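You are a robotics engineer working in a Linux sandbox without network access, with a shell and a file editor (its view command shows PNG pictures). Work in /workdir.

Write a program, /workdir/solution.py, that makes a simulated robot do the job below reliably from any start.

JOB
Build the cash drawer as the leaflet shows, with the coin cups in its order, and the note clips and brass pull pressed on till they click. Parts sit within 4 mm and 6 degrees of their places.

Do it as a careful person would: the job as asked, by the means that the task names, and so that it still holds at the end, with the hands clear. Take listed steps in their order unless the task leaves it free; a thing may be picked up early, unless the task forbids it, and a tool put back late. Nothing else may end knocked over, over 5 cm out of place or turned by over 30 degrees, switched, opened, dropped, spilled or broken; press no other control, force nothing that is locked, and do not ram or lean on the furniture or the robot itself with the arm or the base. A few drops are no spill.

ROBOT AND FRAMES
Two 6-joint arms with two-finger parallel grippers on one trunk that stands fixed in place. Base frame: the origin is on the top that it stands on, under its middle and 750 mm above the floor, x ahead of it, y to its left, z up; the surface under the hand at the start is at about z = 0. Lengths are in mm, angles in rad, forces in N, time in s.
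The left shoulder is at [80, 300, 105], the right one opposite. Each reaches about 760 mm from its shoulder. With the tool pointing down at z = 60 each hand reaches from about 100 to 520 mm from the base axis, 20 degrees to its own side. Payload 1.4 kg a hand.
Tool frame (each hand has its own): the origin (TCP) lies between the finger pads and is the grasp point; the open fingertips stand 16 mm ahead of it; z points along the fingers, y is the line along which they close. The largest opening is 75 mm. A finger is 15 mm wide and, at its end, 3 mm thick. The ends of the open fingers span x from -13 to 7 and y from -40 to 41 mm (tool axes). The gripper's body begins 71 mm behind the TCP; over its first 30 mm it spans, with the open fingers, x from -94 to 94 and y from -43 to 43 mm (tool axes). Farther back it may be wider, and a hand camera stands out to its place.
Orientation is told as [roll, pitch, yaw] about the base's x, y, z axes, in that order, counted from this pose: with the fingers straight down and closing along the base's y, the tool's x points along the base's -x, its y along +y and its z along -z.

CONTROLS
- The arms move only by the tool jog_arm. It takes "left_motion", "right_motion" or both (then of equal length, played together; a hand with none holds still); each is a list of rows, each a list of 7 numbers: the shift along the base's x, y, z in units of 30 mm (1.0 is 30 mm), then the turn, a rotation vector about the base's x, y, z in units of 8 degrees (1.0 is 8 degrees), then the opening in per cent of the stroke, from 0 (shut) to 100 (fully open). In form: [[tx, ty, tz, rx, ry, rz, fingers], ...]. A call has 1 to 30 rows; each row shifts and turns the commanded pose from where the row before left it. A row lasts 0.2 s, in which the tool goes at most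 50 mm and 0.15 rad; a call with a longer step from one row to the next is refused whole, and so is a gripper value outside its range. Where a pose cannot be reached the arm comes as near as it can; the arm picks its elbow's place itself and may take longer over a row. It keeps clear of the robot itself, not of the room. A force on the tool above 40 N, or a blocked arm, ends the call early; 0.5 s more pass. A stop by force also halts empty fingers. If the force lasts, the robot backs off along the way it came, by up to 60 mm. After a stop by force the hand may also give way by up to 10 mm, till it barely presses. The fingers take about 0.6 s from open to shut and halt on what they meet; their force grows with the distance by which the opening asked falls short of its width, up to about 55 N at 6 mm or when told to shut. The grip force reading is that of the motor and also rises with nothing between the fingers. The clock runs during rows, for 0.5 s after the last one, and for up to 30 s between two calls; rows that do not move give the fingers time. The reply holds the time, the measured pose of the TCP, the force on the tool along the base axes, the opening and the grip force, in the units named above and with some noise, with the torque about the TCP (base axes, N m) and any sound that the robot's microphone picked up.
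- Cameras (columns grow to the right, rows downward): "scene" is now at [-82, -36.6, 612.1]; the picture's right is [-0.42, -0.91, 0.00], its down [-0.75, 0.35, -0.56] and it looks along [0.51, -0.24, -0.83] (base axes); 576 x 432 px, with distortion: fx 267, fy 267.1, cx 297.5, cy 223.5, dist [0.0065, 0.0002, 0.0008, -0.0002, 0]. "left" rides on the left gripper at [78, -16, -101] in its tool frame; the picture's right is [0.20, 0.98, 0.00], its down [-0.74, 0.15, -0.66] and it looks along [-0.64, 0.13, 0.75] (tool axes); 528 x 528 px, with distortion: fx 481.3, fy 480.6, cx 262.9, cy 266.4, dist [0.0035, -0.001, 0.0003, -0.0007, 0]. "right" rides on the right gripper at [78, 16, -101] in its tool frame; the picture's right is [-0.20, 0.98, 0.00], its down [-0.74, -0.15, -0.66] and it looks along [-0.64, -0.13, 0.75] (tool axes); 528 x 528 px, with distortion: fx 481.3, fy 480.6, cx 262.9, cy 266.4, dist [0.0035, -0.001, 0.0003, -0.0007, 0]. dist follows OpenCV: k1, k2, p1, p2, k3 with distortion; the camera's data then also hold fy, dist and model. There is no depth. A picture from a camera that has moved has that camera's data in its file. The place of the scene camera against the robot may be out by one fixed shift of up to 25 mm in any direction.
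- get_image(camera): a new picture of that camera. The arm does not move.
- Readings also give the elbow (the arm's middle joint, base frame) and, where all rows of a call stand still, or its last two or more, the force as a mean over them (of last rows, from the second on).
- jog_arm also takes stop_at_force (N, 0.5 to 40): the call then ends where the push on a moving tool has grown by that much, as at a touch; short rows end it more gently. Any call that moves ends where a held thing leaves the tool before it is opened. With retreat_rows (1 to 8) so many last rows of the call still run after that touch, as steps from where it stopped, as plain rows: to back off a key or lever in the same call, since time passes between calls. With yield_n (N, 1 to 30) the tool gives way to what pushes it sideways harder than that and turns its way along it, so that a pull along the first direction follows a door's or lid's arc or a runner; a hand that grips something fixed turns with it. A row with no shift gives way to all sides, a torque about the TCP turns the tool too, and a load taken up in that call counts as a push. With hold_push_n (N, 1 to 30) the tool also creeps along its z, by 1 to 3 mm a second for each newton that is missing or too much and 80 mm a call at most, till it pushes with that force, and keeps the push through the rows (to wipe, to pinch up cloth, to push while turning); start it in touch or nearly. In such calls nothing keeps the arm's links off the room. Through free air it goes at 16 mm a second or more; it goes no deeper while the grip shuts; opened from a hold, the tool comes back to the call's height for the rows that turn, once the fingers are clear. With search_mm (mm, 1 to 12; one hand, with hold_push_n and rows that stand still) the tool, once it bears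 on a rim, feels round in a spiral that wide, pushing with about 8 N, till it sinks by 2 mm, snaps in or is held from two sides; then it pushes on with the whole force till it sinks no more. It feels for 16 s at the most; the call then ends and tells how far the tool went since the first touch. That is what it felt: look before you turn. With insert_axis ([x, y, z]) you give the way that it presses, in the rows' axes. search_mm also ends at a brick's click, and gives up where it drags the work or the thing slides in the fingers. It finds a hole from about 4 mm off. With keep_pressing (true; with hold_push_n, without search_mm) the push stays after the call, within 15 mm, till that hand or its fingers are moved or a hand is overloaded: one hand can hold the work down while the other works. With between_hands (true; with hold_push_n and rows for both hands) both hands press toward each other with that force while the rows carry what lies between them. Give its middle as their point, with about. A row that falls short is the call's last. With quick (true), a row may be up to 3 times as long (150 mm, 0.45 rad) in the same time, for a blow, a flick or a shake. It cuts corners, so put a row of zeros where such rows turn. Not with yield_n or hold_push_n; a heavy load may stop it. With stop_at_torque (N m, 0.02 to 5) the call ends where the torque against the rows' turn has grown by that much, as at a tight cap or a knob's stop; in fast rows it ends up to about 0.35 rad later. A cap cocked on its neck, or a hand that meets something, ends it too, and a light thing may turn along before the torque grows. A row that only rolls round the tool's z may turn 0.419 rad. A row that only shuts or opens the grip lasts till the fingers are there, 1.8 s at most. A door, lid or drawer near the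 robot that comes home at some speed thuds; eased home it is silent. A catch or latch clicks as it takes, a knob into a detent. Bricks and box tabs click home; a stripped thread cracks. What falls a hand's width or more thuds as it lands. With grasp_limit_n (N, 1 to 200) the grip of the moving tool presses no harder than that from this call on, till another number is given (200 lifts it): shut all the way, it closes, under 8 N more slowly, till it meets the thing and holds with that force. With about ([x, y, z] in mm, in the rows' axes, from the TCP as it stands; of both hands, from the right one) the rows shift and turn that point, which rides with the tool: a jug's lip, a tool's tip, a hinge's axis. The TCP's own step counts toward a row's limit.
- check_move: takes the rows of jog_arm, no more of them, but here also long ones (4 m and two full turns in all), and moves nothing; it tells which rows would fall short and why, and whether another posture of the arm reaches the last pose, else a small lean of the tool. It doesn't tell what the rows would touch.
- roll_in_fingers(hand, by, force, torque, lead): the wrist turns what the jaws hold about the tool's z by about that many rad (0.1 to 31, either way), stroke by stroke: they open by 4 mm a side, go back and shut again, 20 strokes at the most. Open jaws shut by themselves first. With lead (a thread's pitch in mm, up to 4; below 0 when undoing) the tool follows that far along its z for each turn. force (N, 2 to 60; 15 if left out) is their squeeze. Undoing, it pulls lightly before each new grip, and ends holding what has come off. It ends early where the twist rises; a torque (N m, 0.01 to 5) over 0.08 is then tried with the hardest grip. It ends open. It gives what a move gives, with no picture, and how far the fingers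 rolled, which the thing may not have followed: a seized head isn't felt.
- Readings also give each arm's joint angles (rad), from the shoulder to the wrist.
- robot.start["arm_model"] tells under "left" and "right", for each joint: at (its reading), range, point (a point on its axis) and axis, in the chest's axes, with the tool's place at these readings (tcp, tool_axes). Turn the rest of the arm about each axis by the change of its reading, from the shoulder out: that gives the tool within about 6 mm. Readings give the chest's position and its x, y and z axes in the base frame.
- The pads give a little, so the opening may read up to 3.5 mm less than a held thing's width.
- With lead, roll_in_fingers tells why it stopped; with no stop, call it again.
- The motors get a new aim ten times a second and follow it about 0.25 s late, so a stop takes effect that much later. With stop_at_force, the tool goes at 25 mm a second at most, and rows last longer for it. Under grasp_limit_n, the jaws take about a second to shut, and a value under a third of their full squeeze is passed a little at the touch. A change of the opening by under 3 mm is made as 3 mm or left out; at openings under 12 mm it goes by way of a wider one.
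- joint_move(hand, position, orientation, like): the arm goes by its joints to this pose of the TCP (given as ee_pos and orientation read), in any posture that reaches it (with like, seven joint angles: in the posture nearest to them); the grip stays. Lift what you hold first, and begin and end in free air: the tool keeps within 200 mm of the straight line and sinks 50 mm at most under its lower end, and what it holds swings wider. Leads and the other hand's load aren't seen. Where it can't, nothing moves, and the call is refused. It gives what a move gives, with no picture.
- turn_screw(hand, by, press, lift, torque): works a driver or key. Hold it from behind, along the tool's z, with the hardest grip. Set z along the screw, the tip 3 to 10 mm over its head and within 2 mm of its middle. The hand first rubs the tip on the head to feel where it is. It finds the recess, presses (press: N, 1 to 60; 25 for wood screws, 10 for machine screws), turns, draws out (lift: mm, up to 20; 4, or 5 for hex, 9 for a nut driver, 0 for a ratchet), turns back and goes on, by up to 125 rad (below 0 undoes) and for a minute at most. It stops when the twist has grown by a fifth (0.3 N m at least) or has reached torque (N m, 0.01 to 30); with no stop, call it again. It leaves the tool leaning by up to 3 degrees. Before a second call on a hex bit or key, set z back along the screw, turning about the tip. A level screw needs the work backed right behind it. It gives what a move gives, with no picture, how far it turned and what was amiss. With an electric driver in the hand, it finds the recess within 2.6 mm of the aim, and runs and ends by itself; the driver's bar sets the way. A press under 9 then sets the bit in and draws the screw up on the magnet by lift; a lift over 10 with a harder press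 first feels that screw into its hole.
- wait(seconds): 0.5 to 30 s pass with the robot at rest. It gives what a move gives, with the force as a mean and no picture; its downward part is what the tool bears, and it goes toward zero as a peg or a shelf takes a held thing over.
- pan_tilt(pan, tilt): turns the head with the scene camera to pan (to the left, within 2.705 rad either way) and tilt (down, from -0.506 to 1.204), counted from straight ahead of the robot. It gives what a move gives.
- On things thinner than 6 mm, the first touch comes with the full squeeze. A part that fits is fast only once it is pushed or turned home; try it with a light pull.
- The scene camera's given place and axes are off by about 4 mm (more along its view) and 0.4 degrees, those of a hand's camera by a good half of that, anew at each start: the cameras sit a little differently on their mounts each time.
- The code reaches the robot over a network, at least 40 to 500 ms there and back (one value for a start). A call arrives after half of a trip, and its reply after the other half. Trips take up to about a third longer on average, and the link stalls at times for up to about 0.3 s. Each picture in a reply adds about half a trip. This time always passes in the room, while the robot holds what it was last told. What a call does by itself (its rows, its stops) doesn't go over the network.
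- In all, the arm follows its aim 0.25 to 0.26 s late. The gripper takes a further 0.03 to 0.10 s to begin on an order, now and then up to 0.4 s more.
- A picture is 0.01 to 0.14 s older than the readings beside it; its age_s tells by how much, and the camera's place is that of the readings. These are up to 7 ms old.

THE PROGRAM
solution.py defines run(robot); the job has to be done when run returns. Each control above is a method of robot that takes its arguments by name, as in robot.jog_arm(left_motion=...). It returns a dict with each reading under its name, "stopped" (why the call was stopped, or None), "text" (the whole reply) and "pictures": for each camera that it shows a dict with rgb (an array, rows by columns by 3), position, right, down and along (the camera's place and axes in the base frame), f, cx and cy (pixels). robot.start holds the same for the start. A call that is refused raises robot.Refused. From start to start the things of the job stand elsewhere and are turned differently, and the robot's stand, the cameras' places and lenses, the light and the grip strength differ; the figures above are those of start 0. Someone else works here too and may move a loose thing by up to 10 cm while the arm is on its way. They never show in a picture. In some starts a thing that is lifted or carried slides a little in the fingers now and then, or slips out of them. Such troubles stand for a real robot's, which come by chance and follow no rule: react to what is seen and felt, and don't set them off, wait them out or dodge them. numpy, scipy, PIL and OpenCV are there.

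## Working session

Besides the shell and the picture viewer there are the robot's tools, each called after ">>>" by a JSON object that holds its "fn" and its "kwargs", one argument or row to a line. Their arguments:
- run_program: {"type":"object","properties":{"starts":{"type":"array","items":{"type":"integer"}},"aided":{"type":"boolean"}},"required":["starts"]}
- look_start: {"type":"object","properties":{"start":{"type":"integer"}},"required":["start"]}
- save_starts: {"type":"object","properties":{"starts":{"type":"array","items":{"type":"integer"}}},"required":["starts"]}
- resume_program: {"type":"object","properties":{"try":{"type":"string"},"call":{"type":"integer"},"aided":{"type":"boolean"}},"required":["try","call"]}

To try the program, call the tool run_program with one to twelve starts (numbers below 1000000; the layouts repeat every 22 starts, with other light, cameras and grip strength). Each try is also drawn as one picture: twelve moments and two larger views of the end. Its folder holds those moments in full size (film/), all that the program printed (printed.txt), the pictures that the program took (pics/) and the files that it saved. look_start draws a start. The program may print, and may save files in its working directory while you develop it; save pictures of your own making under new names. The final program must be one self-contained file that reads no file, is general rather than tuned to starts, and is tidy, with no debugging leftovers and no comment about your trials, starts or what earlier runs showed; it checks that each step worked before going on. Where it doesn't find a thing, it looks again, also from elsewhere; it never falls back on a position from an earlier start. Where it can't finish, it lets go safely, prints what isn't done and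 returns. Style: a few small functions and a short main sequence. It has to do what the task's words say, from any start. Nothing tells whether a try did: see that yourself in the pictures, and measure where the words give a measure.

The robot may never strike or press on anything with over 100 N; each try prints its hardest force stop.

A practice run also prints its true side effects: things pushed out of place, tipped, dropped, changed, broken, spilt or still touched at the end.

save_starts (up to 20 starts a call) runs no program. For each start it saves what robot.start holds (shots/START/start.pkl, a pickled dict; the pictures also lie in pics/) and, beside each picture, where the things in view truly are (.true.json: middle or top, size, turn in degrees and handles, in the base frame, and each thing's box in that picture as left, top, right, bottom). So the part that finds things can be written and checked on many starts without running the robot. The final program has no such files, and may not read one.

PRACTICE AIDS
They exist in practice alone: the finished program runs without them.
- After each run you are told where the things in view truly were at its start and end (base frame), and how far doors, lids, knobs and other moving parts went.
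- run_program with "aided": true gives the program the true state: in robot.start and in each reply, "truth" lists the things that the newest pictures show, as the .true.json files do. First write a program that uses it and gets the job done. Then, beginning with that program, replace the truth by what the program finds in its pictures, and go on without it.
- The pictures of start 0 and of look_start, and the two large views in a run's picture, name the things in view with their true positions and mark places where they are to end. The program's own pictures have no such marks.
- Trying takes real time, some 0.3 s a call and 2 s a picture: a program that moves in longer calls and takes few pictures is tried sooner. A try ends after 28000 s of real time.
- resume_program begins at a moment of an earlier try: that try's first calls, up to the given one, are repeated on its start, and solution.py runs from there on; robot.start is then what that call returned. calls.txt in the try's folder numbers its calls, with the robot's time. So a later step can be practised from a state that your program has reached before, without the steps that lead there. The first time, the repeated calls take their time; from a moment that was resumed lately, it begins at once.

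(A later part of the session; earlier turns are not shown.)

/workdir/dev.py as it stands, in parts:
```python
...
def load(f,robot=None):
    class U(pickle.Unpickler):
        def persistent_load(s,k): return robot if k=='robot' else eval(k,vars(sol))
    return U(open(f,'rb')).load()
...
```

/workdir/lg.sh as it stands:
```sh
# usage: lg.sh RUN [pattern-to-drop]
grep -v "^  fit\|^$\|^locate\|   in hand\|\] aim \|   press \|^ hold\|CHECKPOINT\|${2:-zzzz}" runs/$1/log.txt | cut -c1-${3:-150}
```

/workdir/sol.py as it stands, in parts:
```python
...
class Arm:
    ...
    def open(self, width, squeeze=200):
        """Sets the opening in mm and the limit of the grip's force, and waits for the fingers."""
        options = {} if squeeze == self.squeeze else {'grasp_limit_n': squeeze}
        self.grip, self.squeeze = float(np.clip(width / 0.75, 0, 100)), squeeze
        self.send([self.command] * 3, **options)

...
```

```bash
cd /workdir; cat src/d_vision.py; cat dev.py
```

```text
# ---------------------------------------------------------------- pictures

DIRECTIONS = 12
LOG_COLOUR = np.array([[0.33, 0.33, 0.33], [1, 0, -1], [0.7, -1.4, 0.7]], np.float32)


class Outline(SimpleNamespace):
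    """Pieces of visible edges: points and runs in the camera's frame, pixels, normals, weights."""


class View:
    """An undistorted picture. `scene` lists what is in it, as (node, shape) pairs."""

    def __init__(self, picture, camera, scene):
        self.camera, self.scene, self.maps = camera, scene, {}
        self.focal = np.array([picture['f'], picture.get('fy', picture['f'])])
        self.centre = np.array([picture['cx'], picture['cy']])
        self.size = np.array(picture['rgb'].shape[1::-1])
        K = np.c_[np.r_[np.diag(self.focal), [[0, 0]]], np.r_[self.centre, 1]]
        grid = cv2.initUndistortRectifyMap(K, np.array(picture.get('dist', np.zeros(5))), None, K, self.size, cv2.CV_32FC1)
        self.rgb = cv2.remap(picture['rgb'], *grid, cv2.INTER_CUBIC, borderMode=cv2.BORDER_REPLICATE)
        self.colour = np.log(self.rgb.astype(np.float32) + 20) @ LOG_COLOUR.T
        self.open = np.ones(self.size[::-1], np.uint8)

    def pixels(self, points):
        return points[..., :2] / np.maximum(points[..., 2:], 5) * self.focal + self.centre

    def project(self, points):
        return self.pixels(apply(inv(self.camera.pose), points))

    def rays(self, pixels):
        return np.c_[(pixels - self.centre) / self.focal, np.ones(len(pixels))]

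    def on_level(self, pixels, z):
        """Where the rays of pixels meet a height."""
        T = self.camera.pose
        rays = self.rays(pixels) @ T[:3, :3].T
        return T[:3, 3] + rays * (z - T[2, 3]) / np.minimum(rays[:, 2:], -1e-3)

    def lookup(self, image, pixels):
        """Values of an image at pixels, zero outside it."""
        u, v = np.moveaxis(np.rint(pixels).astype(int), -1, 0)
        inside = (u >= 0) & (v >= 0) & (u < self.size[0]) & (v < self.size[1])
        return image[v * inside, u * inside] * inside

    def paint(self, image, shape, T, value):
        for corners in shape.solids:
            points = apply(inv(self.camera.pose) @ T, corners)
            ahead, behind = points[points[:, 2] > 20][:, None], points[points[:, 2] <= 20]
            cuts = ahead + (behind - ahead) * (ahead[..., 2:] - 20) / (ahead[..., 2:] - behind[:, 2:])
            if len(ahead):
                pixels = self.pixels(np.r_[ahead[:, 0], cuts.reshape(-1, 3)])
                cv2.fillConvexPoly(image, cv2.convexHull(np.rint(pixels).astype(np.int32)), value)
        return image

    def cast(self, placed, pixels):
        """Depth, normal and index of the nearest of (shape, pose) pairs under each pixel."""
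        rays = self.rays(pixels)
        depth, normal, index = np.full(len(rays), 1e5), np.zeros((len(rays), 3)), np.full(len(rays), -1)
        for k, (shape, T) in enumerate(placed):
            for corners, planes in zip(shape.solids, shape.planes):
                points = apply(T, corners)
                if points[:, 2].max() < 5:
                    continue
                drawn = self.pixels(points)
                near = np.nonzero(((pixels >= drawn.min(0)) & (pixels <= drawn.max(0))).all(1) | (points[:, 2].min() < 5))[0]
                if not len(near):
                    continue
                normals = planes[:, :3] @ T[:3, :3].T
                slope = rays[near] @ normals.T + 1e-12
                meet = (normals @ T[:3, 3] - planes[:, 3]) / slope
                entries = np.where(slope < 0, meet, -1e9)
                entry = entries.max(1)
                hit = (entry > 0) & (entry < np.where(slope < 0, 1e9, meet).min(1)) & (entry < depth[near])
                depth[near[hit]], normal[near[hit]], index[near[hit]] = entry[hit], normals[entries.argmax(1)[hit]], k
        return depth, normal, index

    def outline(self, bodies, piece=10, beyond=0):
        """The edges of bodies that should show; `beyond` widens the picture and sees through the robot."""
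        to_camera = inv(self.camera.pose)
        scene = [(body, body.shape) for body in bodies]
        scene += [(node, shape) for node, shape in self.scene
                  if node not in bodies and (node.known if isinstance(node, Body) else not beyond)]
        placed = [(shape, to_camera @ node.pose) for node, shape in scene]
        columns = []
        for k, (shape, T) in enumerate(placed[:len(bodies)]):
            points, runs, edge = shape.edge_pieces(piece * np.median(norm(apply(T, shape.corners))) / self.focal[0])
            columns.append((points, apply(T, points), runs @ T[:3, :3].T, edge, np.full(len(edge), k), edge >= shape.solid_edges))
        local, points, runs, edge, body, drawn = (np.concatenate(column) for column in zip(*columns))
        pixels = self.pixels(points)
        along = self.pixels(points + runs) - pixels
        keep = (points[:, 2] > 20) & (norm(along) > 0.8)
        keep &= ((pixels > 2 - beyond) & (pixels < self.size - 3 + beyond)).all(1) if beyond else self.lookup(self.open, pixels) > 0
        keep = np.nonzero(keep)[0]
        across = along[keep, ::-1] * [1, -1] / norm(along[keep])[:, None]
        probes = (pixels[keep] + np.array([0, -0.7, 0.7, -3, 3])[:, None, None] * across).reshape(-1, 2)
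        depth, normal, index = self.cast(placed, probes)
        hits, normal = (self.rays(probes) * depth[:, None]).reshape(5, -1, 3), normal.reshape(5, -1, 3)
        index = index.reshape(5, -1)

        def differ(a, b):
            bent = ((normal[a] * normal[b]).sum(1) < 0.85) | (np.abs(((hits[a] - hits[b]) * normal[a]).sum(1)) > 1.2)
            return (index[a] != index[b]) | (index[a] >= 0) & bent
        shows = (hits[0, :, 2] > points[keep, 2] - 0.5) & (differ(1, 2) | drawn[keep]) & (index[1:3] == body[keep]).any(0)
        shows = np.nonzero(shows)[0]
        shows = shows[np.unique(np.c_[pixels[keep] / 2, np.abs(across[:, 0]) * 3][shows].round(), axis=0, return_index=True)[1]]
        weight = np.minimum(1, norm(along[keep]) * 2 / piece) * np.where(differ(1, 3) | differ(2, 4), 0.3, 1)
        keep = keep[shows]
        return Outline(local=local[keep], points=points[keep], runs=runs[keep], pixels=pixels[keep], along=along[keep],
                       across=across[shows], weight=weight[shows], edge=edge[keep], body=body[keep])

    def edges_near(self, outline, reach):
        """Offsets and strengths of the four clearest picture edges across each piece."""
        steps = np.arange(-reach - 1.5, reach + 1.51, 0.5)
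        grid = (outline.pixels[:, None, None] + steps[:, None, None] * outline.across[:, None, None]
                + np.linspace(-0.8, 0.8, 5)[:, None] * outline.along[:, None, None]).astype(np.float32)
        flat = grid.reshape(len(grid), -1, 2)
        colour = cv2.remap(self.colour, flat, None, cv2.INTER_LINEAR).reshape(*grid.shape[:3], 3).mean(2)
        usable = cv2.remap(self.open, flat, None, cv2.INTER_NEAREST).reshape(grid.shape[:3]).min(2)
        change = norm(colour[:, 4:] - colour[:, :-4]) * usable[:, 2:-2]
        a, b, c = change[:, :-2], change[:, 1:-1], change[:, 2:]
        strength = np.where((b > a) & (b >= c) & (a > 0) & (c > 0), b, 0)
        offset = steps[3:-3] + 0.25 * (a - c) / np.minimum(a - 2 * b + c, -1e-9) * (strength > 0)
        best = np.argsort(-strength, axis=1)[:, :4]
        return np.take_along_axis(offset, best, 1), np.take_along_axis(strength, best, 1)

    def edge_maps(self, blur):
        """Edge strength by direction, spread over `blur` pixels and near zero on average."""
        if None not in self.maps:
            smooth = cv2.GaussianBlur(self.colour, (0, 0), 0.8)
            dx, dy = cv2.Sobel(smooth, -1, 1, 0, ksize=1), cv2.Sobel(smooth, -1, 0, 1, ksize=1)
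            y, x = np.mgrid[-5:6, -5:6]
            maps = []
            for angle in np.arange(DIRECTIONS) * np.pi / DIRECTIONS:
                c, s = float(np.cos(angle)), float(np.sin(angle))
                kernel = np.exp(-((x * c + y * s) / 0.6) ** 2 / 2 - ((y * c - x * s) / 3) ** 2 / 2)
                maps.append(cv2.transform(cv2.filter2D(dx * c + dy * s, -1, kernel / kernel.sum()) ** 2, np.ones((1, 3))))
            maps = np.array(maps)
            self.maps[None] = maps / (maps + 0.005) * (maps / (maps.max(0) + 1e-9)) ** 3 * self.open
        if blur not in self.maps:
            usable, window, maps = self.open.astype(np.float32), (20 + 6 * blur,) * 2, []
            for strength in self.maps[None]:
                strength = cv2.GaussianBlur(cv2.dilate(strength, np.ones((blur // 2 * 2 + 1,) * 2)), (0, 0), blur * 0.6)
                maps.append((strength - 0.7 * cv2.blur(strength * usable, window) / (cv2.blur(usable, window) + 1e-3)) * usable)
            self.maps[blur] = np.pad(maps, ((0, 0), (1, 1), (1, 1))).astype(np.float16)
        return self.maps[blur]

    def edge_score(self, outline, moves, blur):
        """How well an outline lies on picture edges after each of some moves in the camera's frame."""
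        maps, count, scores = self.edge_maps(blur), len(outline.points), []
        ends = np.r_[outline.points, outline.points + outline.runs]
        ends = np.c_[ends, np.ones(2 * count)].T.astype(np.float32)
        lens = np.c_[np.r_[np.diag(self.focal), [[0, 0]]], np.r_[self.centre, 1], np.zeros(3)]
        for first in range(0, len(moves), 400):
            u, v, depth = ((lens @ moves[first:first + 400]).astype(np.float32) @ ends).swapaxes(0, 1)
            u, v = u / np.maximum(depth, 5), v / np.maximum(depth, 5)
            angle = np.arctan2(u[:, count:] - u[:, :count], v[:, :count] - v[:, count:])
            rows = np.clip(v[:, :count] + 1.5, 0, self.size[1] + 1).astype(int)
            columns = np.clip(u[:, :count] + 1.5, 0, self.size[0] + 1).astype(int)
            scores.append(maps[np.rint(angle * (DIRECTIONS / np.pi)).astype(int) % DIRECTIONS, rows, columns] @ outline.weight)
        return np.concatenate(scores)

    def relative(self, body):
        """A body's pose in the camera's frame, and how its twist there depends on the filter's state."""
        T = inv(self.camera.pose) @ body.pose
        return T, adjoint(T) @ body.jacobian() - self.camera.jacobian()

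    def slopes(self, outline):
        """Pixels across each piece for each part of a twist in the camera's frame."""
        scaled = outline.across * self.focal / outline.points[:, 2:]
        slope = np.c_[scaled, -(scaled * outline.points[:, :2]).sum(1) / outline.points[:, 2]]
        return np.c_[slope, np.cross(outline.points, slope)]


def anneal(score, size, blurs, first=3000, keep=40, children=25):
    """Maximises score(samples of a unit normal, blur), from coarse to fine."""
    random = np.random.default_rng(0)
    samples, step = np.r_[np.zeros((1, size)), random.normal(size=(first, size))], 0.35
    for blur in blurs:
        best = samples[np.argsort(-score(samples, blur))[:keep]]
        jumps = random.normal(size=(keep, children, size)) * random.uniform(0.2, 1.3, (keep, children, 1)) * step
        samples, step = np.r_[best, (best[:, None] + jumps).reshape(-1, size)], step * 0.72
    return samples[score(samples, blurs[-1]).argmax()]


def coarse_state(view, bodies):
    """The filter state that best lays the bodies, taken as one, on the picture's edges."""
    kalman = view.camera.kalman
    outline = view.outline(bodies, piece=14, beyond=40)
    if len(outline.points) < 6:
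        return kalman.x
    T, J = view.relative(bodies[np.bincount(outline.body, outline.weight).argmax()])
    cov, slopes = J @ kalman.cov @ J.T, view.slopes(outline)
    doubt = np.sqrt(np.percentile(((slopes @ cov) * slopes).sum(1), 75))
    if doubt < 2:
        return kalman.x
    pivot = pose(*outline.points.mean(0))
    J = adjoint(inv(pivot)) @ J
    root = np.linalg.cholesky(J @ kalman.cov @ J.T + np.eye(6) * 1e-10)

    def score(samples, blur):
        moves = pivot @ from_twist(samples @ root.T) @ inv(pivot)
        return view.edge_score(outline, moves, blur) - 0.25 * (samples ** 2).sum(1)
    best = anneal(score, 6, [blur for blur in (10, 10, 6, 6, 4, 4, 2, 2, 1, 1) if blur < doubt], int(min(4000, doubt * 200)))
    return kalman.x + kalman.cov @ J.T @ np.linalg.solve(root.T, best)


def fit(view, bodies, least=0.4, roughness=0.2):
    """Corrects the filter by the edges of bodies. Returns each body's share of edges found and edges due.

    The correction is kept only if the share of all is at least `least`.
    """
    kalman = view.camera.kalman
    prior, support = kalman.x, {body: (0, 0) for body in bodies}
    kalman.x = coarse_state(view, bodies)
    for reach, gate in (6, 2.5), (4, 1.4), (3, 0.8):
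        outline = view.outline(bodies)
        if outline.weight.sum() < 3:
            kalman.x = prior
            return support
        offsets, strengths = view.edges_near(outline, reach)
        strengths = strengths ** 2 / (strengths ** 2 + 0.06 ** 2) * np.sqrt(strengths / (strengths.max(1, keepdims=True) + 1e-9))
        shown, member = np.unique(outline.body, return_inverse=True)
        J = np.vstack([view.relative(bodies[k])[1] for k in shown])
        H = (np.eye(len(shown))[member][:, :, None] * view.slopes(outline)[:, None]).reshape(len(member), -1)
        _, edge, count = np.unique(outline.edge * 100 + member, return_inverse=True, return_counts=True)
        variance = gate ** 2 + np.minimum(count[edge], 8) * (roughness * view.focal[0] / outline.points[:, 2]) ** 2
        cov, start, step = J @ kalman.cov @ J.T, J @ (kalman.x - prior), np.zeros(len(J))
        for width in np.linspace(1.5, 1, 6) * gate:
            odds = strengths * np.exp(-0.5 * ((offsets - (H @ step)[:, None]) / width) ** 2)
            found = odds.sum(1) / (odds.sum(1) + 0.15)
            weighted = H.T * found * outline.weight / variance
            gain = np.linalg.inv(np.eye(len(J)) + weighted @ H @ cov)
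            pull = gain @ weighted @ ((odds * offsets).sum(1) / (odds.sum(1) + 1e-9) + H @ start)
            step = cov @ pull - start
        kalman.x = prior + kalman.cov @ J.T @ pull
    for k, body in enumerate(bodies):
        weight = outline.weight * (outline.body == k)
        support[body] = (weight @ found / max(weight.sum(), 1e-9), weight.sum())
    if overall(support)[0] < least:
        kalman.x = prior
    else:
        link = kalman.cov @ J.T
        shrink = link @ gain @ weighted @ H @ link.T
        kalman.cov = kalman.cov - (shrink + shrink.T) / 2
    return support


def overall(support):
    """The share of edges found and the edges due, over all bodies of a fit."""
    shares, weights = np.transpose(list(support.values()))
    return shares @ weights / max(weights.sum(), 1e-9), weights.sum()
"""development wrapper: logging, checkpoints, truth"""
import os
os.environ.setdefault('OPENBLAS_NUM_THREADS','1')
import sys,pickle,time,io,copy,numpy as np,cv2
import sol
from sol import *
np.set_printoptions(precision=2,suppress=True,linewidth=200)
REG={id(v):k for k,v in vars(sol).items() if k.isupper() and isinstance(v,(Kind,Shape))}
REG.update({id(g):'%s.grasps[%d]'%(k,i) for k,v in vars(sol).items() if k.isupper() and hasattr(v,'grasps') for i,g in enumerate(v.grasps)})
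REG.update({id(v.shape):k+'.shape' for k,v in vars(sol).items() if k.isupper() and hasattr(v,'grasps')})
T0,CAP=time.time(),5400
class TimeUp(BaseException): pass
class Proxy:
    def __init__(s,robot,n=0): s._r=robot; s.start=robot.start; s.Refused=robot.Refused; s.n=n; s.truth=robot.start.get('truth'); s.t=0; s.pic=None
    def __getattr__(s,k):
        f=getattr(s._r,k)
        def g(**kw):
            if time.time()-T0>CAP or os.path.exists('/workdir/stop') or os.path.exists('stop'): raise TimeUp()
            try: r=f(**kw)
            except s.Refused as e: print('   REFUSED',k,s.n,e); s.n+=1; raise
            s.n+=1
            if isinstance(r,dict):
                if r.get('truth'): s.truth=r['truth']; s.truthn=s.n if k=='get_image' else 0
                s.t=r.get('time_s',s.t)
                if k=='get_image': s.pic=r['pictures'][kw['camera']]; s.picn=s.n; s.cam=kw['camera']
                elif k in('jog_arm','joint_move'):
                    extra=[l for l in r['text'].split('\n') if l and not l.startswith(('left_','right_','left j','right j','chest','head','time_s'))]
                    if extra: print('   [%d] %s'%(s.n,' / '.join(extra)[:300]))
            return r
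        return g
View.__getstate__=lambda s:{**vars(s),'maps':{}}
class P(pickle.Pickler):
    def persistent_id(s,o):
        if isinstance(o,Proxy) or type(o).__name__=='R': return 'robot'
        return REG.get(id(o))
def dump(o,f):
    with open(f,'wb') as h: P(h).dump(o)
def load(f,robot=None):
    class U(pickle.Unpickler):
        def persistent_load(s,k): return robot if k=='robot' else eval(k,vars(sol))
    return U(open(f,'rb')).load()
def overlay(view,bodies=None,scale=1):
    im=cv2.resize(view.rgb,None,fx=scale,fy=scale,interpolation=cv2.INTER_CUBIC)
    m=cv2.resize(view.open,None,fx=scale,fy=scale,interpolation=cv2.INTER_NEAREST)==0; im[m]=im[m]//2+[40,0,0]
    bodies=bodies or [n for n,_ in view.scene if isinstance(n,Body) and n.known]
    if bodies:
        o=view.outline(bodies,piece=8)
        for uv,t,w,b in zip(o.pixels,o.along,o.weight,o.body):
            p,q=[tuple(np.round(((uv+k*t*.55+.5)*scale-.5)*16).astype(int)) for k in(-1,1)]
            cv2.line(im,p,q,(0,255,0) if bodies[b].sure else (255,0,255),1,cv2.LINE_AA,4)
    return im if view.size[0]!=view.size[1] else im[::-1,::-1]
S=SimpleNamespace(world=None,quiet=False)
_fit,_snap=sol.fit,World.snap
def snap(self,arm=None):
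    v=_snap(self,arm); r=self.robot
    if isinstance(r,Proxy):
        pic=dict(r.pic); pic['rgb']=cv2.imencode('.png',pic['rgb'])[1]; v.n=r.n
        keep,self.overview=self.overview,None; dump((self,arm,pic),'v%04d.pkl'%r.n); self.overview=keep
    return v
def fit(view,bodies,*a,**k):
    t=time.time(); before=view.camera.pose; loc={b:b.local for b in bodies}; out=_fit(view,bodies,*a,**k)
    d=to_twist(inv(before)@view.camera.pose); n=getattr(view,'n',0)
    def moved(b):
        e=to_twist(inv(loc[b])@b.local); return '' if norm(e[:3])<.5 and norm(e[3:])<.01 else ' d%.1f/%.1f'%(norm(e[:3]),np.degrees(norm(e[3:])))
    if not S.quiet: print('  fit %d cam %.1fmm %.2fdeg %.1fs '%(n,norm(d[:3]),np.degrees(norm(d[3:])),time.time()-t)+', '.join('%s %.2f/%d%s'%(b.name[:7],s,w,moved(b)) for b,(s,w) in out.items() if w>1))
    if n and S.quiet!=2: cv2.imwrite('o%04d.jpg'%n,overlay(view)[...,::-1],[1,92])
    return out
sol.fit=fit; World.snap=snap
def replay(f):
    """world and view as they were when the picture was taken"""
    class R:
        def get_image(s,camera): return {'pictures':{camera:pic}}
    w,arm,pic=load(f,R()); pic['rgb']=cv2.imdecode(pic['rgb'],1)
    return w,arm,_snap(w,arm)
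def checkpoint(w,tag,extra=None):
    dump((w,extra),'ck%04d.pkl'%w.robot.n); print('CHECKPOINT',tag,w.robot.n,'t=%.0f'%w.robot.t)
def resume(robot,run,n):
    w,e=load('/workdir/runs/%s/ck%04d.pkl'%(run,n),Proxy(robot,n)); S.world=w
    return w,e
def show(T):
    return '(%.1f %.1f %.1f | %.2f %.2f %.2f)'%(*T[:3,3],*Rotation.from_matrix(T[:3,:3]).as_euler('xyz',degrees=True))
def calib(a):
    x=a.kalman.x; print(' ',a.side,'b',x[a.shift],'d',np.degrees(x[a.offset]),'k',x[a.scale]*100,'mount',x[a.camera.slots]*[1,1,1,57,57,57])
def truth_pose(t):
    T=pose(*t['centre'],yaw=t['yaw']+90); n=t['name']
    if 'cup' in n: return T@pose(z=-27)
    if 'clip' in n: return T@pose(39,0,17.5)
    if 'pull' in n: return T@pose(6.2,0,7)
    if 'divider' in n: return T@pose(yaw=-90)
    return T
def seed(w,things):
    """places from the truth"""
    by=lambda k:[t for t in things if k in t['name']]
    d=min(by('divider'),key=lambda t:t['centre'][0])['centre']; cx,cy=d[0]+69,d[1]+345
    w.jig.lay(pose(cx,cy),[.01,.01,.01,0,0,0]); w.case.lay(pose(cx,cy),[.1,.1,.01,0,0,.02],w.jig); w.rack.lay(pose(cx+21,cy-345),[3,3,.01,0,0,.5]); w.holder.lay(pose(cx+127,cy+315),[3,3,.01,0,0,.5])
    w.leaflet.lay(pose(cx+180,cy-240),[1,1,0,0,0,1])
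    for b,t in zip(w.boards,by('back')+by('rail')+by('divider')+by('front')):
        b.lay(truth_pose(t),[.7,2,.1,.1,1,.3],w.rack if abs(t['centre'][1]-cy+345)<10 and t['centre'][0]>cx-100 else None)
    for b,t in list(zip(w.cups,by('cup')))+list(zip(w.clips,by('clip')))+list(zip([w.pull],by('pull'))):
        T=truth_pose(t)
        if b.kind is CLIP and t['centre'][2]<16: T=pose(*t['centre'],yaw=t['yaw']+90)@pose(roll=90)@pose(39,0,17.5)
        b.lay(T,[4,4,.3,.3,.3,4])
    for b in w.bodies: b.sure=b.known

LOG=[]
_follow=Arm.follow
def follow(a,way,speed=40,force=np.zeros(3),still=1,free=False):
    q0=a.q
    try: out=_follow(a,way,speed,force,still,free)
    except Trouble: print('FOLLOW FAILED from',q0,'to',way[-1],'at',a.q,'cmd',a.command,show(a.pose)); raise
    return out
Arm.follow=follow
def wrap(name,before=None,after=None):
    f=getattr(sol,name)
    def g(*a,**k):
        if before: before(*a,**k)
        out=f(*a,**k)
        if after: after(out,*a,**k)
        return out
    setattr(sol,name,g); globals()[name]=g
def off(w,p): return show(inv(w.case.pose@p.goal)@p.pose) if p.goal is not None else ''
def at(w): return '[%d]'%w.robot.n if isinstance(w.robot,Proxy) else ''
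KEY={'back board':'back','cross rail':'rail','oak front':'front','brass pull':'pull','note clip':'clip','divider':'divider'}
def err(w,p):
    '''truth minus estimate, from the newest picture'''
    r=w.robot
    if not getattr(r,'truth',None) or getattr(r,'truthn',0)!=r.n: return ''
    ts=[t for t in r.truth if KEY.get(p.name,'cup') in t['name']]
    if not ts: return 'T none'
    t=min(ts,key=lambda t:norm(t['centre']-p.middle)); yaw=np.degrees(np.arctan2(p.pose[1,0],p.pose[0,0]))-(0 if p.kind is DIVIDER else 90)
    return 'T(%.1f %.1f %.1f|%.0f t%d) C(%.1f %.1f)'%(*(t['centre']-p.middle),(t['yaw']-yaw+90)%180-90,t['tilt'],w.case.pose[0,3]-339,(w.case.pose[1,3]+40)%50-25)
def timed(name,say):
    f=getattr(sol,name)
    def g(*a,**k):
        t=time.time(); out=f(*a,**k); print(say(out,*a,**k),'%.0fs'%(time.time()-t)); return out
    setattr(sol,name,g); globals()[name]=g
def tilt(T): return np.degrees(np.arccos(np.clip(-T[2,2],-1,1)))
timed('next_leg',lambda l,w,p,aside=False:'LEG %s %s %s grasp %d w%d c%.1f tilt %.0f skew %d -> %s'%(p.name,'ASIDE'*aside,l.arm.side,l.grasp.number,l.grasp.width,l.grasp.cost,tilt(p.pose@l.grasp.pose),[s is l.skew for s in SKEWS].index(True),'PASS '*len(l.passes)+('home tilt %.0f'%tilt(w.case.pose@p.goal@l.grasp.pose) if l.place is None else show(l.place))))
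wrap('look_at_load',None,lambda o,w,a:print('   in hand',at(w),show(a.load.local@a.grasp.pose),'off',off(w,a.load),err(w,a.load)))
wrap('hold',lambda a,p,g:print(' hold',at(a),'width',a.width,show(inv(p.pose@g.pose)@a.pose)))
wrap('work_in',None,lambda o,w,a,u=0:print('   WORKED to %.1f'%o,at(w),off(w,a.load)))
wrap('step_down',None,lambda o,w,a,s,d=9:print('   step',at(w),s,'top %.1f'%o[2],off(w,a.load),'F %.0f %.0f %.0f'%tuple(a.force),err(w,a.load)))
wrap('wedge_in',None,lambda o,w,a:print('   wedged',at(w),off(w,a.load),'F %.0f %.0f %.0f'%tuple(a.force)))
wrap('peck',lambda w,a,s,h:print('   peck',at(w),s))
wrap('come_over',None,lambda o,w,a,p,t:print('   over',at(w),err(w,p)))
wrap('find',lambda w,p:print('find',p.name,at(w)),lambda o,w,p:print('FOUND',p.name,at(w),show(p.pose)))
wrap('calibrate',None,lambda o,w,a:calib(a))
wrap('locate',lambda w,p:print('locate',p.name,at(w)),lambda o,w,p:print('LOCATED',p.name,at(w),show(p.pose)))
wrap('confirm',None,lambda o,w,p:o or print(' NOT CONFIRMED',p.name,at(w)))
wrap('examine',lambda w,p,x,e:print(' examine',x,at(w)))
import traceback
wrap('recover',lambda w,p:(isinstance(sys.exc_info()[1],(Trouble,type(None))) or traceback.print_exc(file=sys.stdout),print('RECOVER',at(w),[(a.side,a.width,bool(a.load)) for a in w.arms]),dump((w,None),'tr%04d.pkl'%w.robot.n)))
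wrap('pass_over',lambda w,a,o:print('PASS',at(w)),lambda r,w,a,o:print('PASSED',at(w),a.q,a.other.q))
wrap('meeting',None,lambda q,w,a,T,g,c=None:c or print('  meeting grasp %d %s'%([x is g for x in a.load.kind.grasps].index(True),q)))
wrap('read_leaflet',None,lambda o,w:(setattr(w,'read',True),print('LEAFLET',[c.colour for c in sorted(w.cups,key=lambda c:-c.goal[1,3])],at(w))))
wrap('has_moved',None,lambda o,w,v,p:o and print('HAS MOVED',p.name,at(w)))
wrap('get_ready',None,lambda o,w:checkpoint(w,'ready'))
wrap('advance',None,lambda o,w,p:p.fitted and checkpoint(w,'FITTED '+p.name))
wrap('fit_in',lambda w,a:setattr(S,'p',a.load),lambda o,w,a:print(' PLACED',at(w),S.p.sure,S.p.clicked,off(w,S.p),'%.1f'%norm(astray(w,S.p)).max(),err(w,S.p)))
_wp=sol.weigh_poses
def weigh_poses(w,v,p,*a):
    q=S.quiet; S.quiet=2
    try: tr=_wp(w,v,p,*a)
    finally: S.quiet=q
    if tr and not q:
        second=max([x.score for x in tr if apart(p,x.pose,tr[0].pose)>10],default=0)
        print('  weigh %d %.2f/%d score %d rival %d'%(getattr(v,'n',0),tr[0].share,tr[0].weight,tr[0].score,second),show(tr[0].pose),'' if looks_right(w,v,p,tr[0].pose) else 'COLOUR')
    return tr
sol.weigh_poses=weigh_poses
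_tb=sol.try_board
def try_board(*a):
    q=S.quiet; S.quiet=2
    try: t=_tb(*a)
    finally: S.quiet=q
    if t.score>8*len(a[1]) and not q: print('  board %d views %.2f/%d score %d'%(len(a[1]),t.share,t.weight,t.score),show(t.pose))
    return t
sol.try_board=try_board
wrap('examine_board',lambda w,p,x,e:print(' examine',x,at(w)))
_tp=sol.try_pose
def try_pose(*a,**k):
    q=S.quiet; S.quiet=2
    try: return _tp(*a,**k)
    finally: S.quiet=q
sol.try_pose=try_pose
_push=Arm.push
def push(a,force=0):
    _push(a,force)
    if force: print('   press',at(a),force,off(S.world,a.load) if a.load else show(a.pose),'F',a.force)
Arm.push=push
_travel=World.travel
def travel(w,a,goal,**k):
    try: return _travel(w,a,goal,**k)
    except Trouble as e:
        print('TRAVEL FAILED',e,at(w),a.side,a.q,show(a.pose),'->',goal,show(a.forward(goal)),'room',w.room(a,np.array([a.q,goal])))
        if isinstance(w.robot,Proxy): dump((w,a,goal),'travel%d.pkl'%w.robot.n)
        raise
World.travel=travel
_init=World.__init__
def init(w,r): _init(w,r); S.world=w
World.__init__=init
def main(robot):
    import traceback
    out=sys.stdout; sys.stdout=open('log.txt','w',buffering=1); t0=time.time()
    try:
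        if os.path.exists('/workdir/from.txt'):
            r,f=[l.split() for l in open('/workdir/from.txt') if l.split()[0].split('start')[1]==os.getcwd().split('start')[1].split('_')[0]][0]; robot=Proxy(robot,int(f[2:])); w,_=load('/workdir/runs/%s/%s.pkl'%(r,f),robot); S.world=w
            sol.World=lambda r:(setattr(sol,'World',World),w)[1]; sol.get_ready=lambda w:f[:2]=='tr' and sol.recover(w,[p for p in w.parts if not p.fitted][0])
            for b in w.bodies: b.patience=26
            if hasattr(w,'read'): sol.read_leaflet=lambda w:0
        else: robot=Proxy(robot)
        if os.path.exists('/workdir/hook.py'): exec(open('/workdir/hook.py').read(),globals())
        sol.run(robot)
    except TimeUp: print('TIME UP')
    except Exception: traceback.print_exc(file=sys.stdout)
    print('END t=%.0f calls=%d real=%.0f cpu=%.0f mem=%d'%(robot.t,robot.n,time.time()-t0,time.process_time(),__import__('resource').getrusage(0).ru_maxrss/1024))
    sys.stdout=out; print(''.join(open('log.txt').readlines()[-2:]))
```

```bash
cd /workdir; grep -n "def leads" -A32 old/src_041/f_finding.py; sh lg.sh runs/047_start67 'fit ' 170 | sed -n 1,110p
```

```text
239:def leads(world, part, last):
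240-    """Points at which a part might be: where it was last, what the head sees, then what the hands see all over the table."""
241-    centre = np.array([220, 0, 15])
242-    for T in last:
243-        centre = np.minimum(apply(T, [part.shape.middle])[0], [np.inf, np.inf, 45])
244-        yield centre
245-    view = world.look_from_above()
246-    yield from view.on_level(blobs(world, view, part, centre, 300)[:3], 15)
247-    grid = np.array([[x, y, 15] for x in (330, 170, 450, 30) for y in range(-640, 561, 160)])
248-    grid = grid[on_table(world, grid)]
249-    for point in grid[np.argsort(norm(grid - centre))]:
250-        try:
251-            view = world.look(world.arms, point, 300)
252-        except Trouble:
253-            continue
254-        world.orient(view)
255-        for trial in likely_poses(world, view, part, point)[:1]:
256-            yield apply(trial.pose, [part.shape.middle])[0]
257-
258-
259-def find(world, part):
260-    """Searches the table for a part."""
261-    last = [part.pose] * part.known
262-    part.known = False
263-    for point in leads(world, part, last):
264-        with suppress(Trouble):
265-            if examine(world, part, point, last):
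266-                part.sure = True
267-                part.failed *= any(apart(part, T, part.pose) < 10 for T in last)
268-                return
269-    raise Lost('it is nowhere to be seen')
270-
271-grep: runs/runs/047_start67/log.txt: No such file or directory
```

```bash
cd /workdir; ls runs | tail -30; ls runs/047_start67 | head -50; cat ms.py; cat sub.py; cat x25.py; cat dd.py; ls shots | tr '\n' ' '
```

```text
041_start7
041_start8
042_start8
043_start8
044_start8
045_start0
045_start1
045_start12
045_start13
045_start2
045_start3
045_start30
045_start4
045_start5
045_start6
045_start7
045_start8
046_start0
046_start3
047_start67
047_start68
047_start72
047_start74
047_start75
047_start77
047_start80
047_start81
047_start84
047_start85
047_start86
calls.txt
ck0150.pkl
ck0191.pkl
ck0228.pkl
ck0279.pkl
ck0321.pkl
film
film.png
log.txt
o0008.jpg
o0010.jpg
o0013.jpg
o0015.jpg
o0017.jpg
o0019.jpg
o0021.jpg
o0026.jpg
o0028.jpg
o0030.jpg
o0032.jpg
o0034.jpg
o0039.jpg
o0041.jpg
o0043.jpg
o0045.jpg
o0047.jpg
o0049.jpg
o0051.jpg
o0053.jpg
o0055.jpg
o0057.jpg
o0059.jpg
o0061.jpg
o0063.jpg
o0065.jpg
o0067.jpg
o0069.jpg
o0071.jpg
o0073.jpg
o0075.jpg
o0077.jpg
o0081.jpg
o0083.jpg
o0087.jpg
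o0090.jpg
o0092.jpg
o0097.jpg
o0099.jpg
o0103.jpg
o0105.jpg
import sys,cv2,numpy as np
run=sys.argv[1]; ns=sys.argv[2:]; ims=[]
for n in ns:
    im=cv2.imread('runs/%s/o%04d.jpg'%(run,int(n)))
    if im is None: print('no',n); continue
    im=cv2.copyMakeBorder(im,0,528-im.shape[0],0,576-im.shape[1],0); cv2.putText(im,n,(3,16),0,.6,(0,255,255),2); ims.append(im)
c=min(3,len(ims)); ims+=[ims[0]*0]*(-len(ims)%c)
cv2.imwrite('tmp/a.png',cv2.vconcat([cv2.hconcat(ims[i:i+c]) for i in range(0,len(ims),c)]))
def sub(f,a,b):
    s=open(f).read(); assert s.count(a)>=1,(f,a); open(f,'w').write(s.replace(a,b,1))
def cut(f,a,b,new):
    s=open(f).read(); i=s.index(a); j=s.index(b,i+1) if b else len(s); open(f,'w').write(s[:i]+new+s[j:])
from dd import *
def run_case(s,order):
    w=get(s,0)[0]; p=w.boards[s%5]; it=iter(order); n=[0]
    def look_at(world,part,point,eyes):
        k=next(it,None)
        if k is None: raise Trouble('out of views')
        w2,a,v=get(s,k); w2.boards[s%5].known=False; w2.orient(v); n[0]+=1
        v.camera=SimpleNamespace(pose=w.jig.pose@inv(w2.jig.pose)@v.camera.pose); return v
    sol.look_at=look_at; w.orient=lambda *a:0
    log=[]; _t=sol.try_board
    def tb(*a): x=_t(*a); log.append((len(a[1]),x)); return x
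    sol.try_board=tb
    p.known=False; t0=time.time()
    try: ok=sol.examine_board(w,p,np.minimum(p.middle,[1e9,1e9,45]),[p.pose])
    except Trouble: ok=False
    sol.try_board=_t; del w.orient
    t=truth(s); T=p.pose; p.known=p.sure=ok
    txt=''
    for k in sorted({k for k,_ in log}):
        tr=sorted((x for kk,x in log if kk==k),key=lambda x:-x.score); txt+=' | %d: %.2f/%d %d>%d'%(k,tr[0].share,tr[0].weight,tr[0].score,max(x.score for x in tr if apart(p,x.pose,tr[0].pose)>8))
    print(s,p.name,ok,n,'err',T[:3,3]-t['centre'],'tilt %d/%d'%(np.degrees(np.arccos(T[2,2])),t['tilt']),txt,'%.0fs'%(time.time()-t0),flush=True)
    return w,p
if __name__=='__main__':
    for s in list(map(int,sys.argv[2:])) or CASES:
        w,p=run_case(s,list(map(int,sys.argv[1])))
        if p.known:
            w2,_,h=get(s,1); w.overview=h; h.camera=w.head; w.head.base=w2.head.base; h.scene=[(b,b.shape) for b in w.bodies]
            w.robot=None; dump((w,None),'tmp/found%d.pkl'%s)
from dev import *
import re
S.quiet=2
CASES=[0,5,30,1,6,2,3,7,12,13,4]
def views(s):
    t=open('runs/041_start%d/log.txt'%s).read()
    return [int(x) for x in re.findall(r'^VIEW \D*(\d+)',t,re.M)]
def truth(s):
    t=open('runs/041_start%d/log.txt'%s).read()
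    return eval(re.findall(r'^TRUTH (.*)',t,re.M)[0])[0]
def get(s,k): return replay('runs/041_start%d/v%04d.pkl'%(s,views(s)[k]))
def before(s): return load('runs/041_start%d/drop.pkl'%s)
0 1 10 11 12 13 14 15 16 17 18 19 2 3 4 5 6 7 8 9 
```

```bash
cd /workdir; sh lg.sh 047_start67 'fit ' 170 | sed -n 1,70p; python - <<'E'
import json,glob
for s in range(20):
    f=glob.glob('shots/%d/pics/*scene*.true.json'%s)
    t=json.load(open(f[0])); t=t if isinstance(t,list) else t.get('things',t)
    d=[x for x in t if 'divider' in x['name']]
    print(s,[(x['name'][:12],[round(v) for v in x['centre']],round(x['yaw']),round(x.get('tilt',0))) for x in t if any(k in x['name'] for k in('back','rail','divider','front'))])
E
```

```text
  right b [-10.07   2.42  -4.73] d [ 0.58 -0.07 -0.85 -1.6   0.18 -1.47] k [ 0.15  0.76 -0.04 -0.39  0.34 -0.16] mount [ 2.39 -0.94 -0.34 -0.01 -0.02 -0.22]
  left b [ 6.85 -2.93  2.15] d [-0.39 -0.16  1.25  1.38  1.02 -1.82] k [ 0.17  0.34  0.26 -0.36  0.1  -0.27] mount [-0.12  1.04  0.3  -0.04 -0.08 -0.04]
 NOT CONFIRMED oak front [49]
 NOT CONFIRMED brass pull [53]
 NOT CONFIRMED note clip [57]
find oak front [61]
 examine [ 442.4  -557.21   41.23] [61]
 examine [ 450 -480   15] [69]
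  board 4 views 0.77/202 score 65 (550.8 -447.5 13.6 | 5.16 85.55 11.06)
FOUND oak front [77] (552.0 -447.1 9.4 | -5.50 89.90 0.11)
find red cup [77]
 examine [102.54 135.72  15.  ] [81]
  weigh 83 0.73/109 score 124 rival 101 (95.7 128.9 -0.6 | -2.95 -0.49 -49.65) 
FOUND red cup [83] (97.5 130.7 -0.2 | -0.75 -0.13 -49.60)
find green cup [83]
 examine [ 140.79 -203.66   15.  ] [87]
  weigh 90 0.68/77 score 81 rival 80 (134.3 -201.8 0.5 | 1.24 -2.72 147.88) 
  weigh 92 0.65/109 score 108 rival 90 (138.9 -200.4 -1.2 | 0.05 -0.09 151.51) 
FOUND green cup [92] (138.8 -199.7 -0.2 | 0.02 -0.08 151.38)
find blue cup [92]
 examine [227.38  77.34  15.  ] [97]
  weigh 99 0.76/117 score 125 rival 106 (219.8 75.7 -2.1 | -1.30 -0.26 -2.39) 
FOUND blue cup [99] (219.1 76.3 -0.3 | -0.35 -0.06 -2.18)
find yellow cup [99]
 examine [186.29 -73.36  15.  ] [103]
  weigh 105 0.78/124 score 87 rival 59 (168.8 -66.8 -3.5 | -1.28 0.34 -178.00) 
FOUND yellow cup [105] (167.7 -68.0 -0.8 | -0.40 0.02 -177.81)
find black cup [105]
 examine [ 88.22 -67.28  15.  ] [109]
  weigh 111 0.79/125 score 110 rival 85 (82.1 -63.5 -1.6 | -1.22 -0.97 -175.74) 
FOUND black cup [111] (81.9 -64.2 -0.4 | -0.25 -0.56 -175.58)
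find white cup [111]
 examine [310.66 143.11  15.  ] [115]
  weigh 117 0.75/124 score 106 rival 88 (304.7 138.4 -0.3 | -1.08 -1.32 -102.18) 
FOUND white cup [117] (304.9 138.9 -0.2 | -0.36 -0.41 -101.99)
find note clip [117]
 examine [418.56  88.5   45.  ] [117]
  weigh 119 0.62/22 score -4 rival 0 (456.6 99.5 53.2 | -0.22 -3.44 -179.61) 
  weigh 121 0.58/59 score 16 rival 0 (460.4 100.7 49.3 | -1.35 1.08 179.72) 
  weigh 123 0.51/33 score -43 rival 0 (454.4 106.6 37.3 | 1.27 0.55 -179.75) COLOUR
  weigh 125 0.46/15 score 8 rival 4 (370.3 0.8 49.3 | 1.24 0.24 175.55) 
  weigh 127 0.62/14 score 8 rival 7 (372.6 20.6 13.6 | -92.19 3.17 137.75) 
  weigh 129 0.74/56 score 30 rival 20 (365.7 4.1 13.1 | -89.61 -0.55 -5.15) 
 examine [364.75   9.51  15.  ] [133]
  weigh 135 0.75/73 score 38 rival 26 (366.4 2.4 10.8 | -92.53 0.09 -7.45) 
  weigh 137 0.79/61 score 30 rival 11 (365.5 4.7 12.4 | -89.70 0.18 -5.91) 
FOUND note clip [137] (365.4 4.8 12.8 | -89.97 0.02 -5.90)
find brass pull [137]
 examine [407.34  -5.4   21.55] [137]
  weigh 139 0.58/44 score -57 rival -57 (403.6 -6.0 34.9 | -4.80 -18.99 0.14) COLOUR
  weigh 141 0.71/49 score -53 rival -54 (399.5 -8.1 36.5 | 1.97 -5.14 2.80) COLOUR
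 examine [230.55 162.3   15.  ] [146]
  weigh 148 0.82/47 score 87 rival 65 (231.6 167.9 16.2 | 0.13 0.92 89.66) 
  weigh 150 0.81/71 score 97 rival 66 (231.3 168.0 14.8 | 0.79 0.62 89.75) 
FOUND brass pull [150] (231.8 167.6 16.1 | 0.03 0.03 89.46)
LEG back board  right grasp 27 w12 c0.0 tilt 8 skew 0 -> home tilt 8 8s
   over [158] T(3.0 0.2 -0.2|-0 t0) C(-5.0 -0.3)
   step [172] [0. 0.] top 49.1 (-0.1 1.0 49.0 | -0.07 -0.07 0.09) F 4 1 1 T(1.7 -1.3 -2.0|-0 t1) C(-2.6 -1.3)
   step [174] [0. 0.] top 41.9 (0.2 0.5 41.9 | 0.01 -0.14 0.14) F 4 1 1 T(1.3 -0.8 -1.9|-0 t0) C(-2.5 -1.3)
   step [176] [0. 0.] top 30.6 (-0.1 0.7 30.6 | -0.00 -0.14 -0.00) F 1 1 1 T(1.5 -0.9 -1.6|-0 t0) C(-2.5 -1.3)
   step [178] [0. 0.] top 22.3 (0.2 0.7 22.1 | 0.08 -0.07 0.15) F 0 2 2 T(1.2 -1.1 -1.1|-1 t0) C(-2.4 -1.3)
   step [180] [0. 0.] top 13.8 (0.2 0.8 13.7 | 0.05 -0.17 0.03) F 2 2 2 T(1.3 -1.2 -0.7|-0 t0) C(-2.4 -1.2)
   step [182] [0. 0.] top 7.9 (0.2 0.7 7.1 | 0.31 -0.16 0.19) F -1 1 3 T(1.3 -1.1 -1.1|-1 t0) C(-2.4 -1.2)
   step [184] [0. 0.] top 1.9 (0.3 0.5 1.4 | 0.16 -0.24 -0.16) F 1 -0 3 T(1.1 -1.9 -1.4|-0 t0) C(-2.4 -1.2)
   step [186] [0. 0.] top 1.5 (0.3 0.6 1.2 | 0.11 -0.23 -0.06) F 3 0 7 T(1.2 -1.0 -1.2|-0 t0) C(-2.4 -1.2)
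   WORKED to 1.5 [186] (0.3 0.6 1.2 | 0.11 -0.23 -0.06)
 PLACED [191] True False (0.7 -0.5 0.6 | -0.05 0.00 -0.29) 1.6 T(1.0 0.2 -0.6|-0 t0) C(-2.8 -1.5)
LEG cross rail  right grasp 21 w6 c0.0 tilt 0 skew 0 -> home tilt 0 8s
   over [199] T(-0.4 1.1 -0.0|-0 t0) C(-2.7 -1.5)
   step [211] [0. 0.] top 49.8 (0.7 0.8 49.7 | -0.02 0.29 -0.04) F -0 1 2 T(1.4 1.3 1.3|-0 t0) C(-2.6 -1.8)
0 [('notched cros', [346, -560, 23], -90, 0), ('drawer divid', [270, -560, 29], -90, 0), ('drawer divid', [308, -560, 29], -90, 0), ('grooved back', [388, -560, 32], -90, 0), ('oak drawer f', [440, -560, 41], -90, 0)]
1 [('notched cros', [346, -560, 23], -90, 0), ('drawer divid', [270, -560, 29], -90, 0), ('drawer divid', [308, -560, 29], -90, 0), ('grooved back', [388, -560, 32], -90, 0), ('oak drawer f', [141, -439, 35], 95, 0)]
2 [('notched cros', [296, -510, 23], -90, 0), ('drawer divid', [220, -510, 29], -90, 0), ('drawer divid', [258, -510, 29], -90, 0), ('grooved back', [338, -510, 32], -90, 0), ('oak drawer f', [390, -510, 41], -90, 0)]
3 [('notched cros', [346, -360, 23], -90, 0), ('drawer divid', [270, -360, 29], -90, 0), ('drawer divid', [308, -360, 29], -90, 0), ('grooved back', [388, -360, 32], -90, 0), ('oak drawer f', [440, -360, 41], -90, 0)]
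4 [('notched cros', [346, -360, 23], -90, 0), ('drawer divid', [270, -360, 29], -90, 0), ('drawer divid', [308, -360, 29], -90, 0), ('grooved back', [388, -360, 32], -90, 0), ('oak drawer f', [440, -360, 41], -90, 0)]
5 [('notched cros', [346, -560, 23], -90, 0), ('drawer divid', [270, -560, 29], -90, 0), ('drawer divid', [308, -560, 29], -90, 0), ('grooved back', [388, -560, 32], -90, 0), ('oak drawer f', [440, -560, 41], -90, 0)]
6 [('notched cros', [346, -460, 23], -90, 0), ('drawer divid', [270, -460, 29], -90, 0), ('drawer divid', [308, -460, 29], -90, 0), ('grooved back', [388, -460, 32], -90, 0), ('oak drawer f', [440, -460, 41], -90, 0)]
7 [('notched cros', [346, -260, 23], -90, 0), ('drawer divid', [270, -260, 29], -90, 0), ('drawer divid', [308, -260, 29], -90, 0), ('grooved back', [388, -260, 32], -90, 0), ('oak drawer f', [440, -260, 41], -90, 0)]
8 [('notched cros', [346, -510, 23], -90, 0), ('drawer divid', [270, -510, 29], -90, 0), ('drawer divid', [308, -510, 29], -90, 0), ('grooved back', [388, -510, 32], -90, 0), ('oak drawer f', [440, -510, 41], -90, 0)]
9 [('notched cros', [346, -560, 23], -90, 0), ('drawer divid', [270, -560, 29], -90, 0), ('drawer divid', [308, -560, 29], -90, 0), ('grooved back', [388, -560, 32], -90, 0), ('oak drawer f', [440, -560, 41], -90, 0)]
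10 [('notched cros', [346, -510, 23], -90, 0), ('drawer divid', [270, -510, 29], -90, 0), ('drawer divid', [308, -510, 29], -90, 0), ('grooved back', [388, -510, 32], -90, 0), ('oak drawer f', [440, -510, 41], -90, 0)]
11 [('notched cros', [346, -560, 23], -90, 0), ('drawer divid', [270, -560, 29], -90, 0), ('drawer divid', [308, -560, 29], -90, 0), ('grooved back', [388, -560, 32], -90, 0), ('oak drawer f', [440, -560, 41], -90, 0)]
12 [('notched cros', [346, -610, 23], -90, 0), ('drawer divid', [270, -610, 29], -90, 0), ('drawer divid', [308, -610, 29], -90, 0), ('grooved back', [388, -610, 32], -90, 0), ('oak drawer f', [440, -610, 41], -90, 0)]
13 [('notched cros', [346, -610, 23], -90, 0), ('drawer divid', [270, -610, 29], -90, 0), ('drawer divid', [308, -610, 29], -90, 0), ('grooved back', [388, -610, 32], -90, 0), ('oak drawer f', [440, -610, 41], -90, 0)]
14 [('notched cros', [346, -560, 23], -90, 0), ('drawer divid', [270, -560, 29], -90, 0), ('drawer divid', [308, -560, 29], -90, 0), ('grooved back', [388, -560, 32], -90, 0), ('oak drawer f', [440, -560, 41], -90, 0)]
15 [('notched cros', [346, -510, 23], -90, 0), ('drawer divid', [270, -510, 29], -90, 0), ('drawer divid', [308, -510, 29], -90, 0), ('grooved back', [388, -510, 32], -90, 0), ('oak drawer f', [440, -510, 41], -90, 0)]
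16 [('notched cros', [346, -460, 23], -90, 0), ('drawer divid', [270, -460, 29], -90, 0), ('drawer divid', [308, -460, 29], -90, 0), ('grooved back', [388, -460, 32], -90, 0), ('oak drawer f', [440, -460, 41], -90, 0)]
17 [('notched cros', [346, -510, 23], -90, 0), ('drawer divid', [270, -510, 29], -90, 0), ('drawer divid', [308, -510, 29], -90, 0), ('grooved back', [388, -510, 32], -90, 0), ('oak drawer f', [440, -510, 41], -90, 0)]
18 [('notched cros', [346, -560, 23], -90, 0), ('drawer divid', [270, -560, 29], -90, 0), ('drawer divid', [308, -560, 29], -90, 0), ('grooved back', [388, -560, 32], -90, 0), ('oak drawer f', [440, -560, 41], -90, 0)]
19 [('notched cros', [346, -560, 23], -90, 0), ('drawer divid', [270, -560, 29], -90, 0), ('drawer divid', [308, -560, 29], -90, 0), ('grooved back', [388, -560, 32], -90, 0), ('oak drawer f', [440, -560, 41], -90, 0)]
```

```bash
cd /workdir; python ms.py 047_start67 8 10 65 67 69 71; ls runs/047_start67/pics | head -20
```

```text
000_left.json
000_left.png
000_right.json
000_right.png
000_scene.json
000_scene.png
010_scene.json
010_scene.png
012_scene.json
012_scene.png
016_right.json
016_right.png
019_right.json
019_right.png
021_right.json
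021_right.png
024_right.json
024_right.png
026_right.json
026_right.png
```

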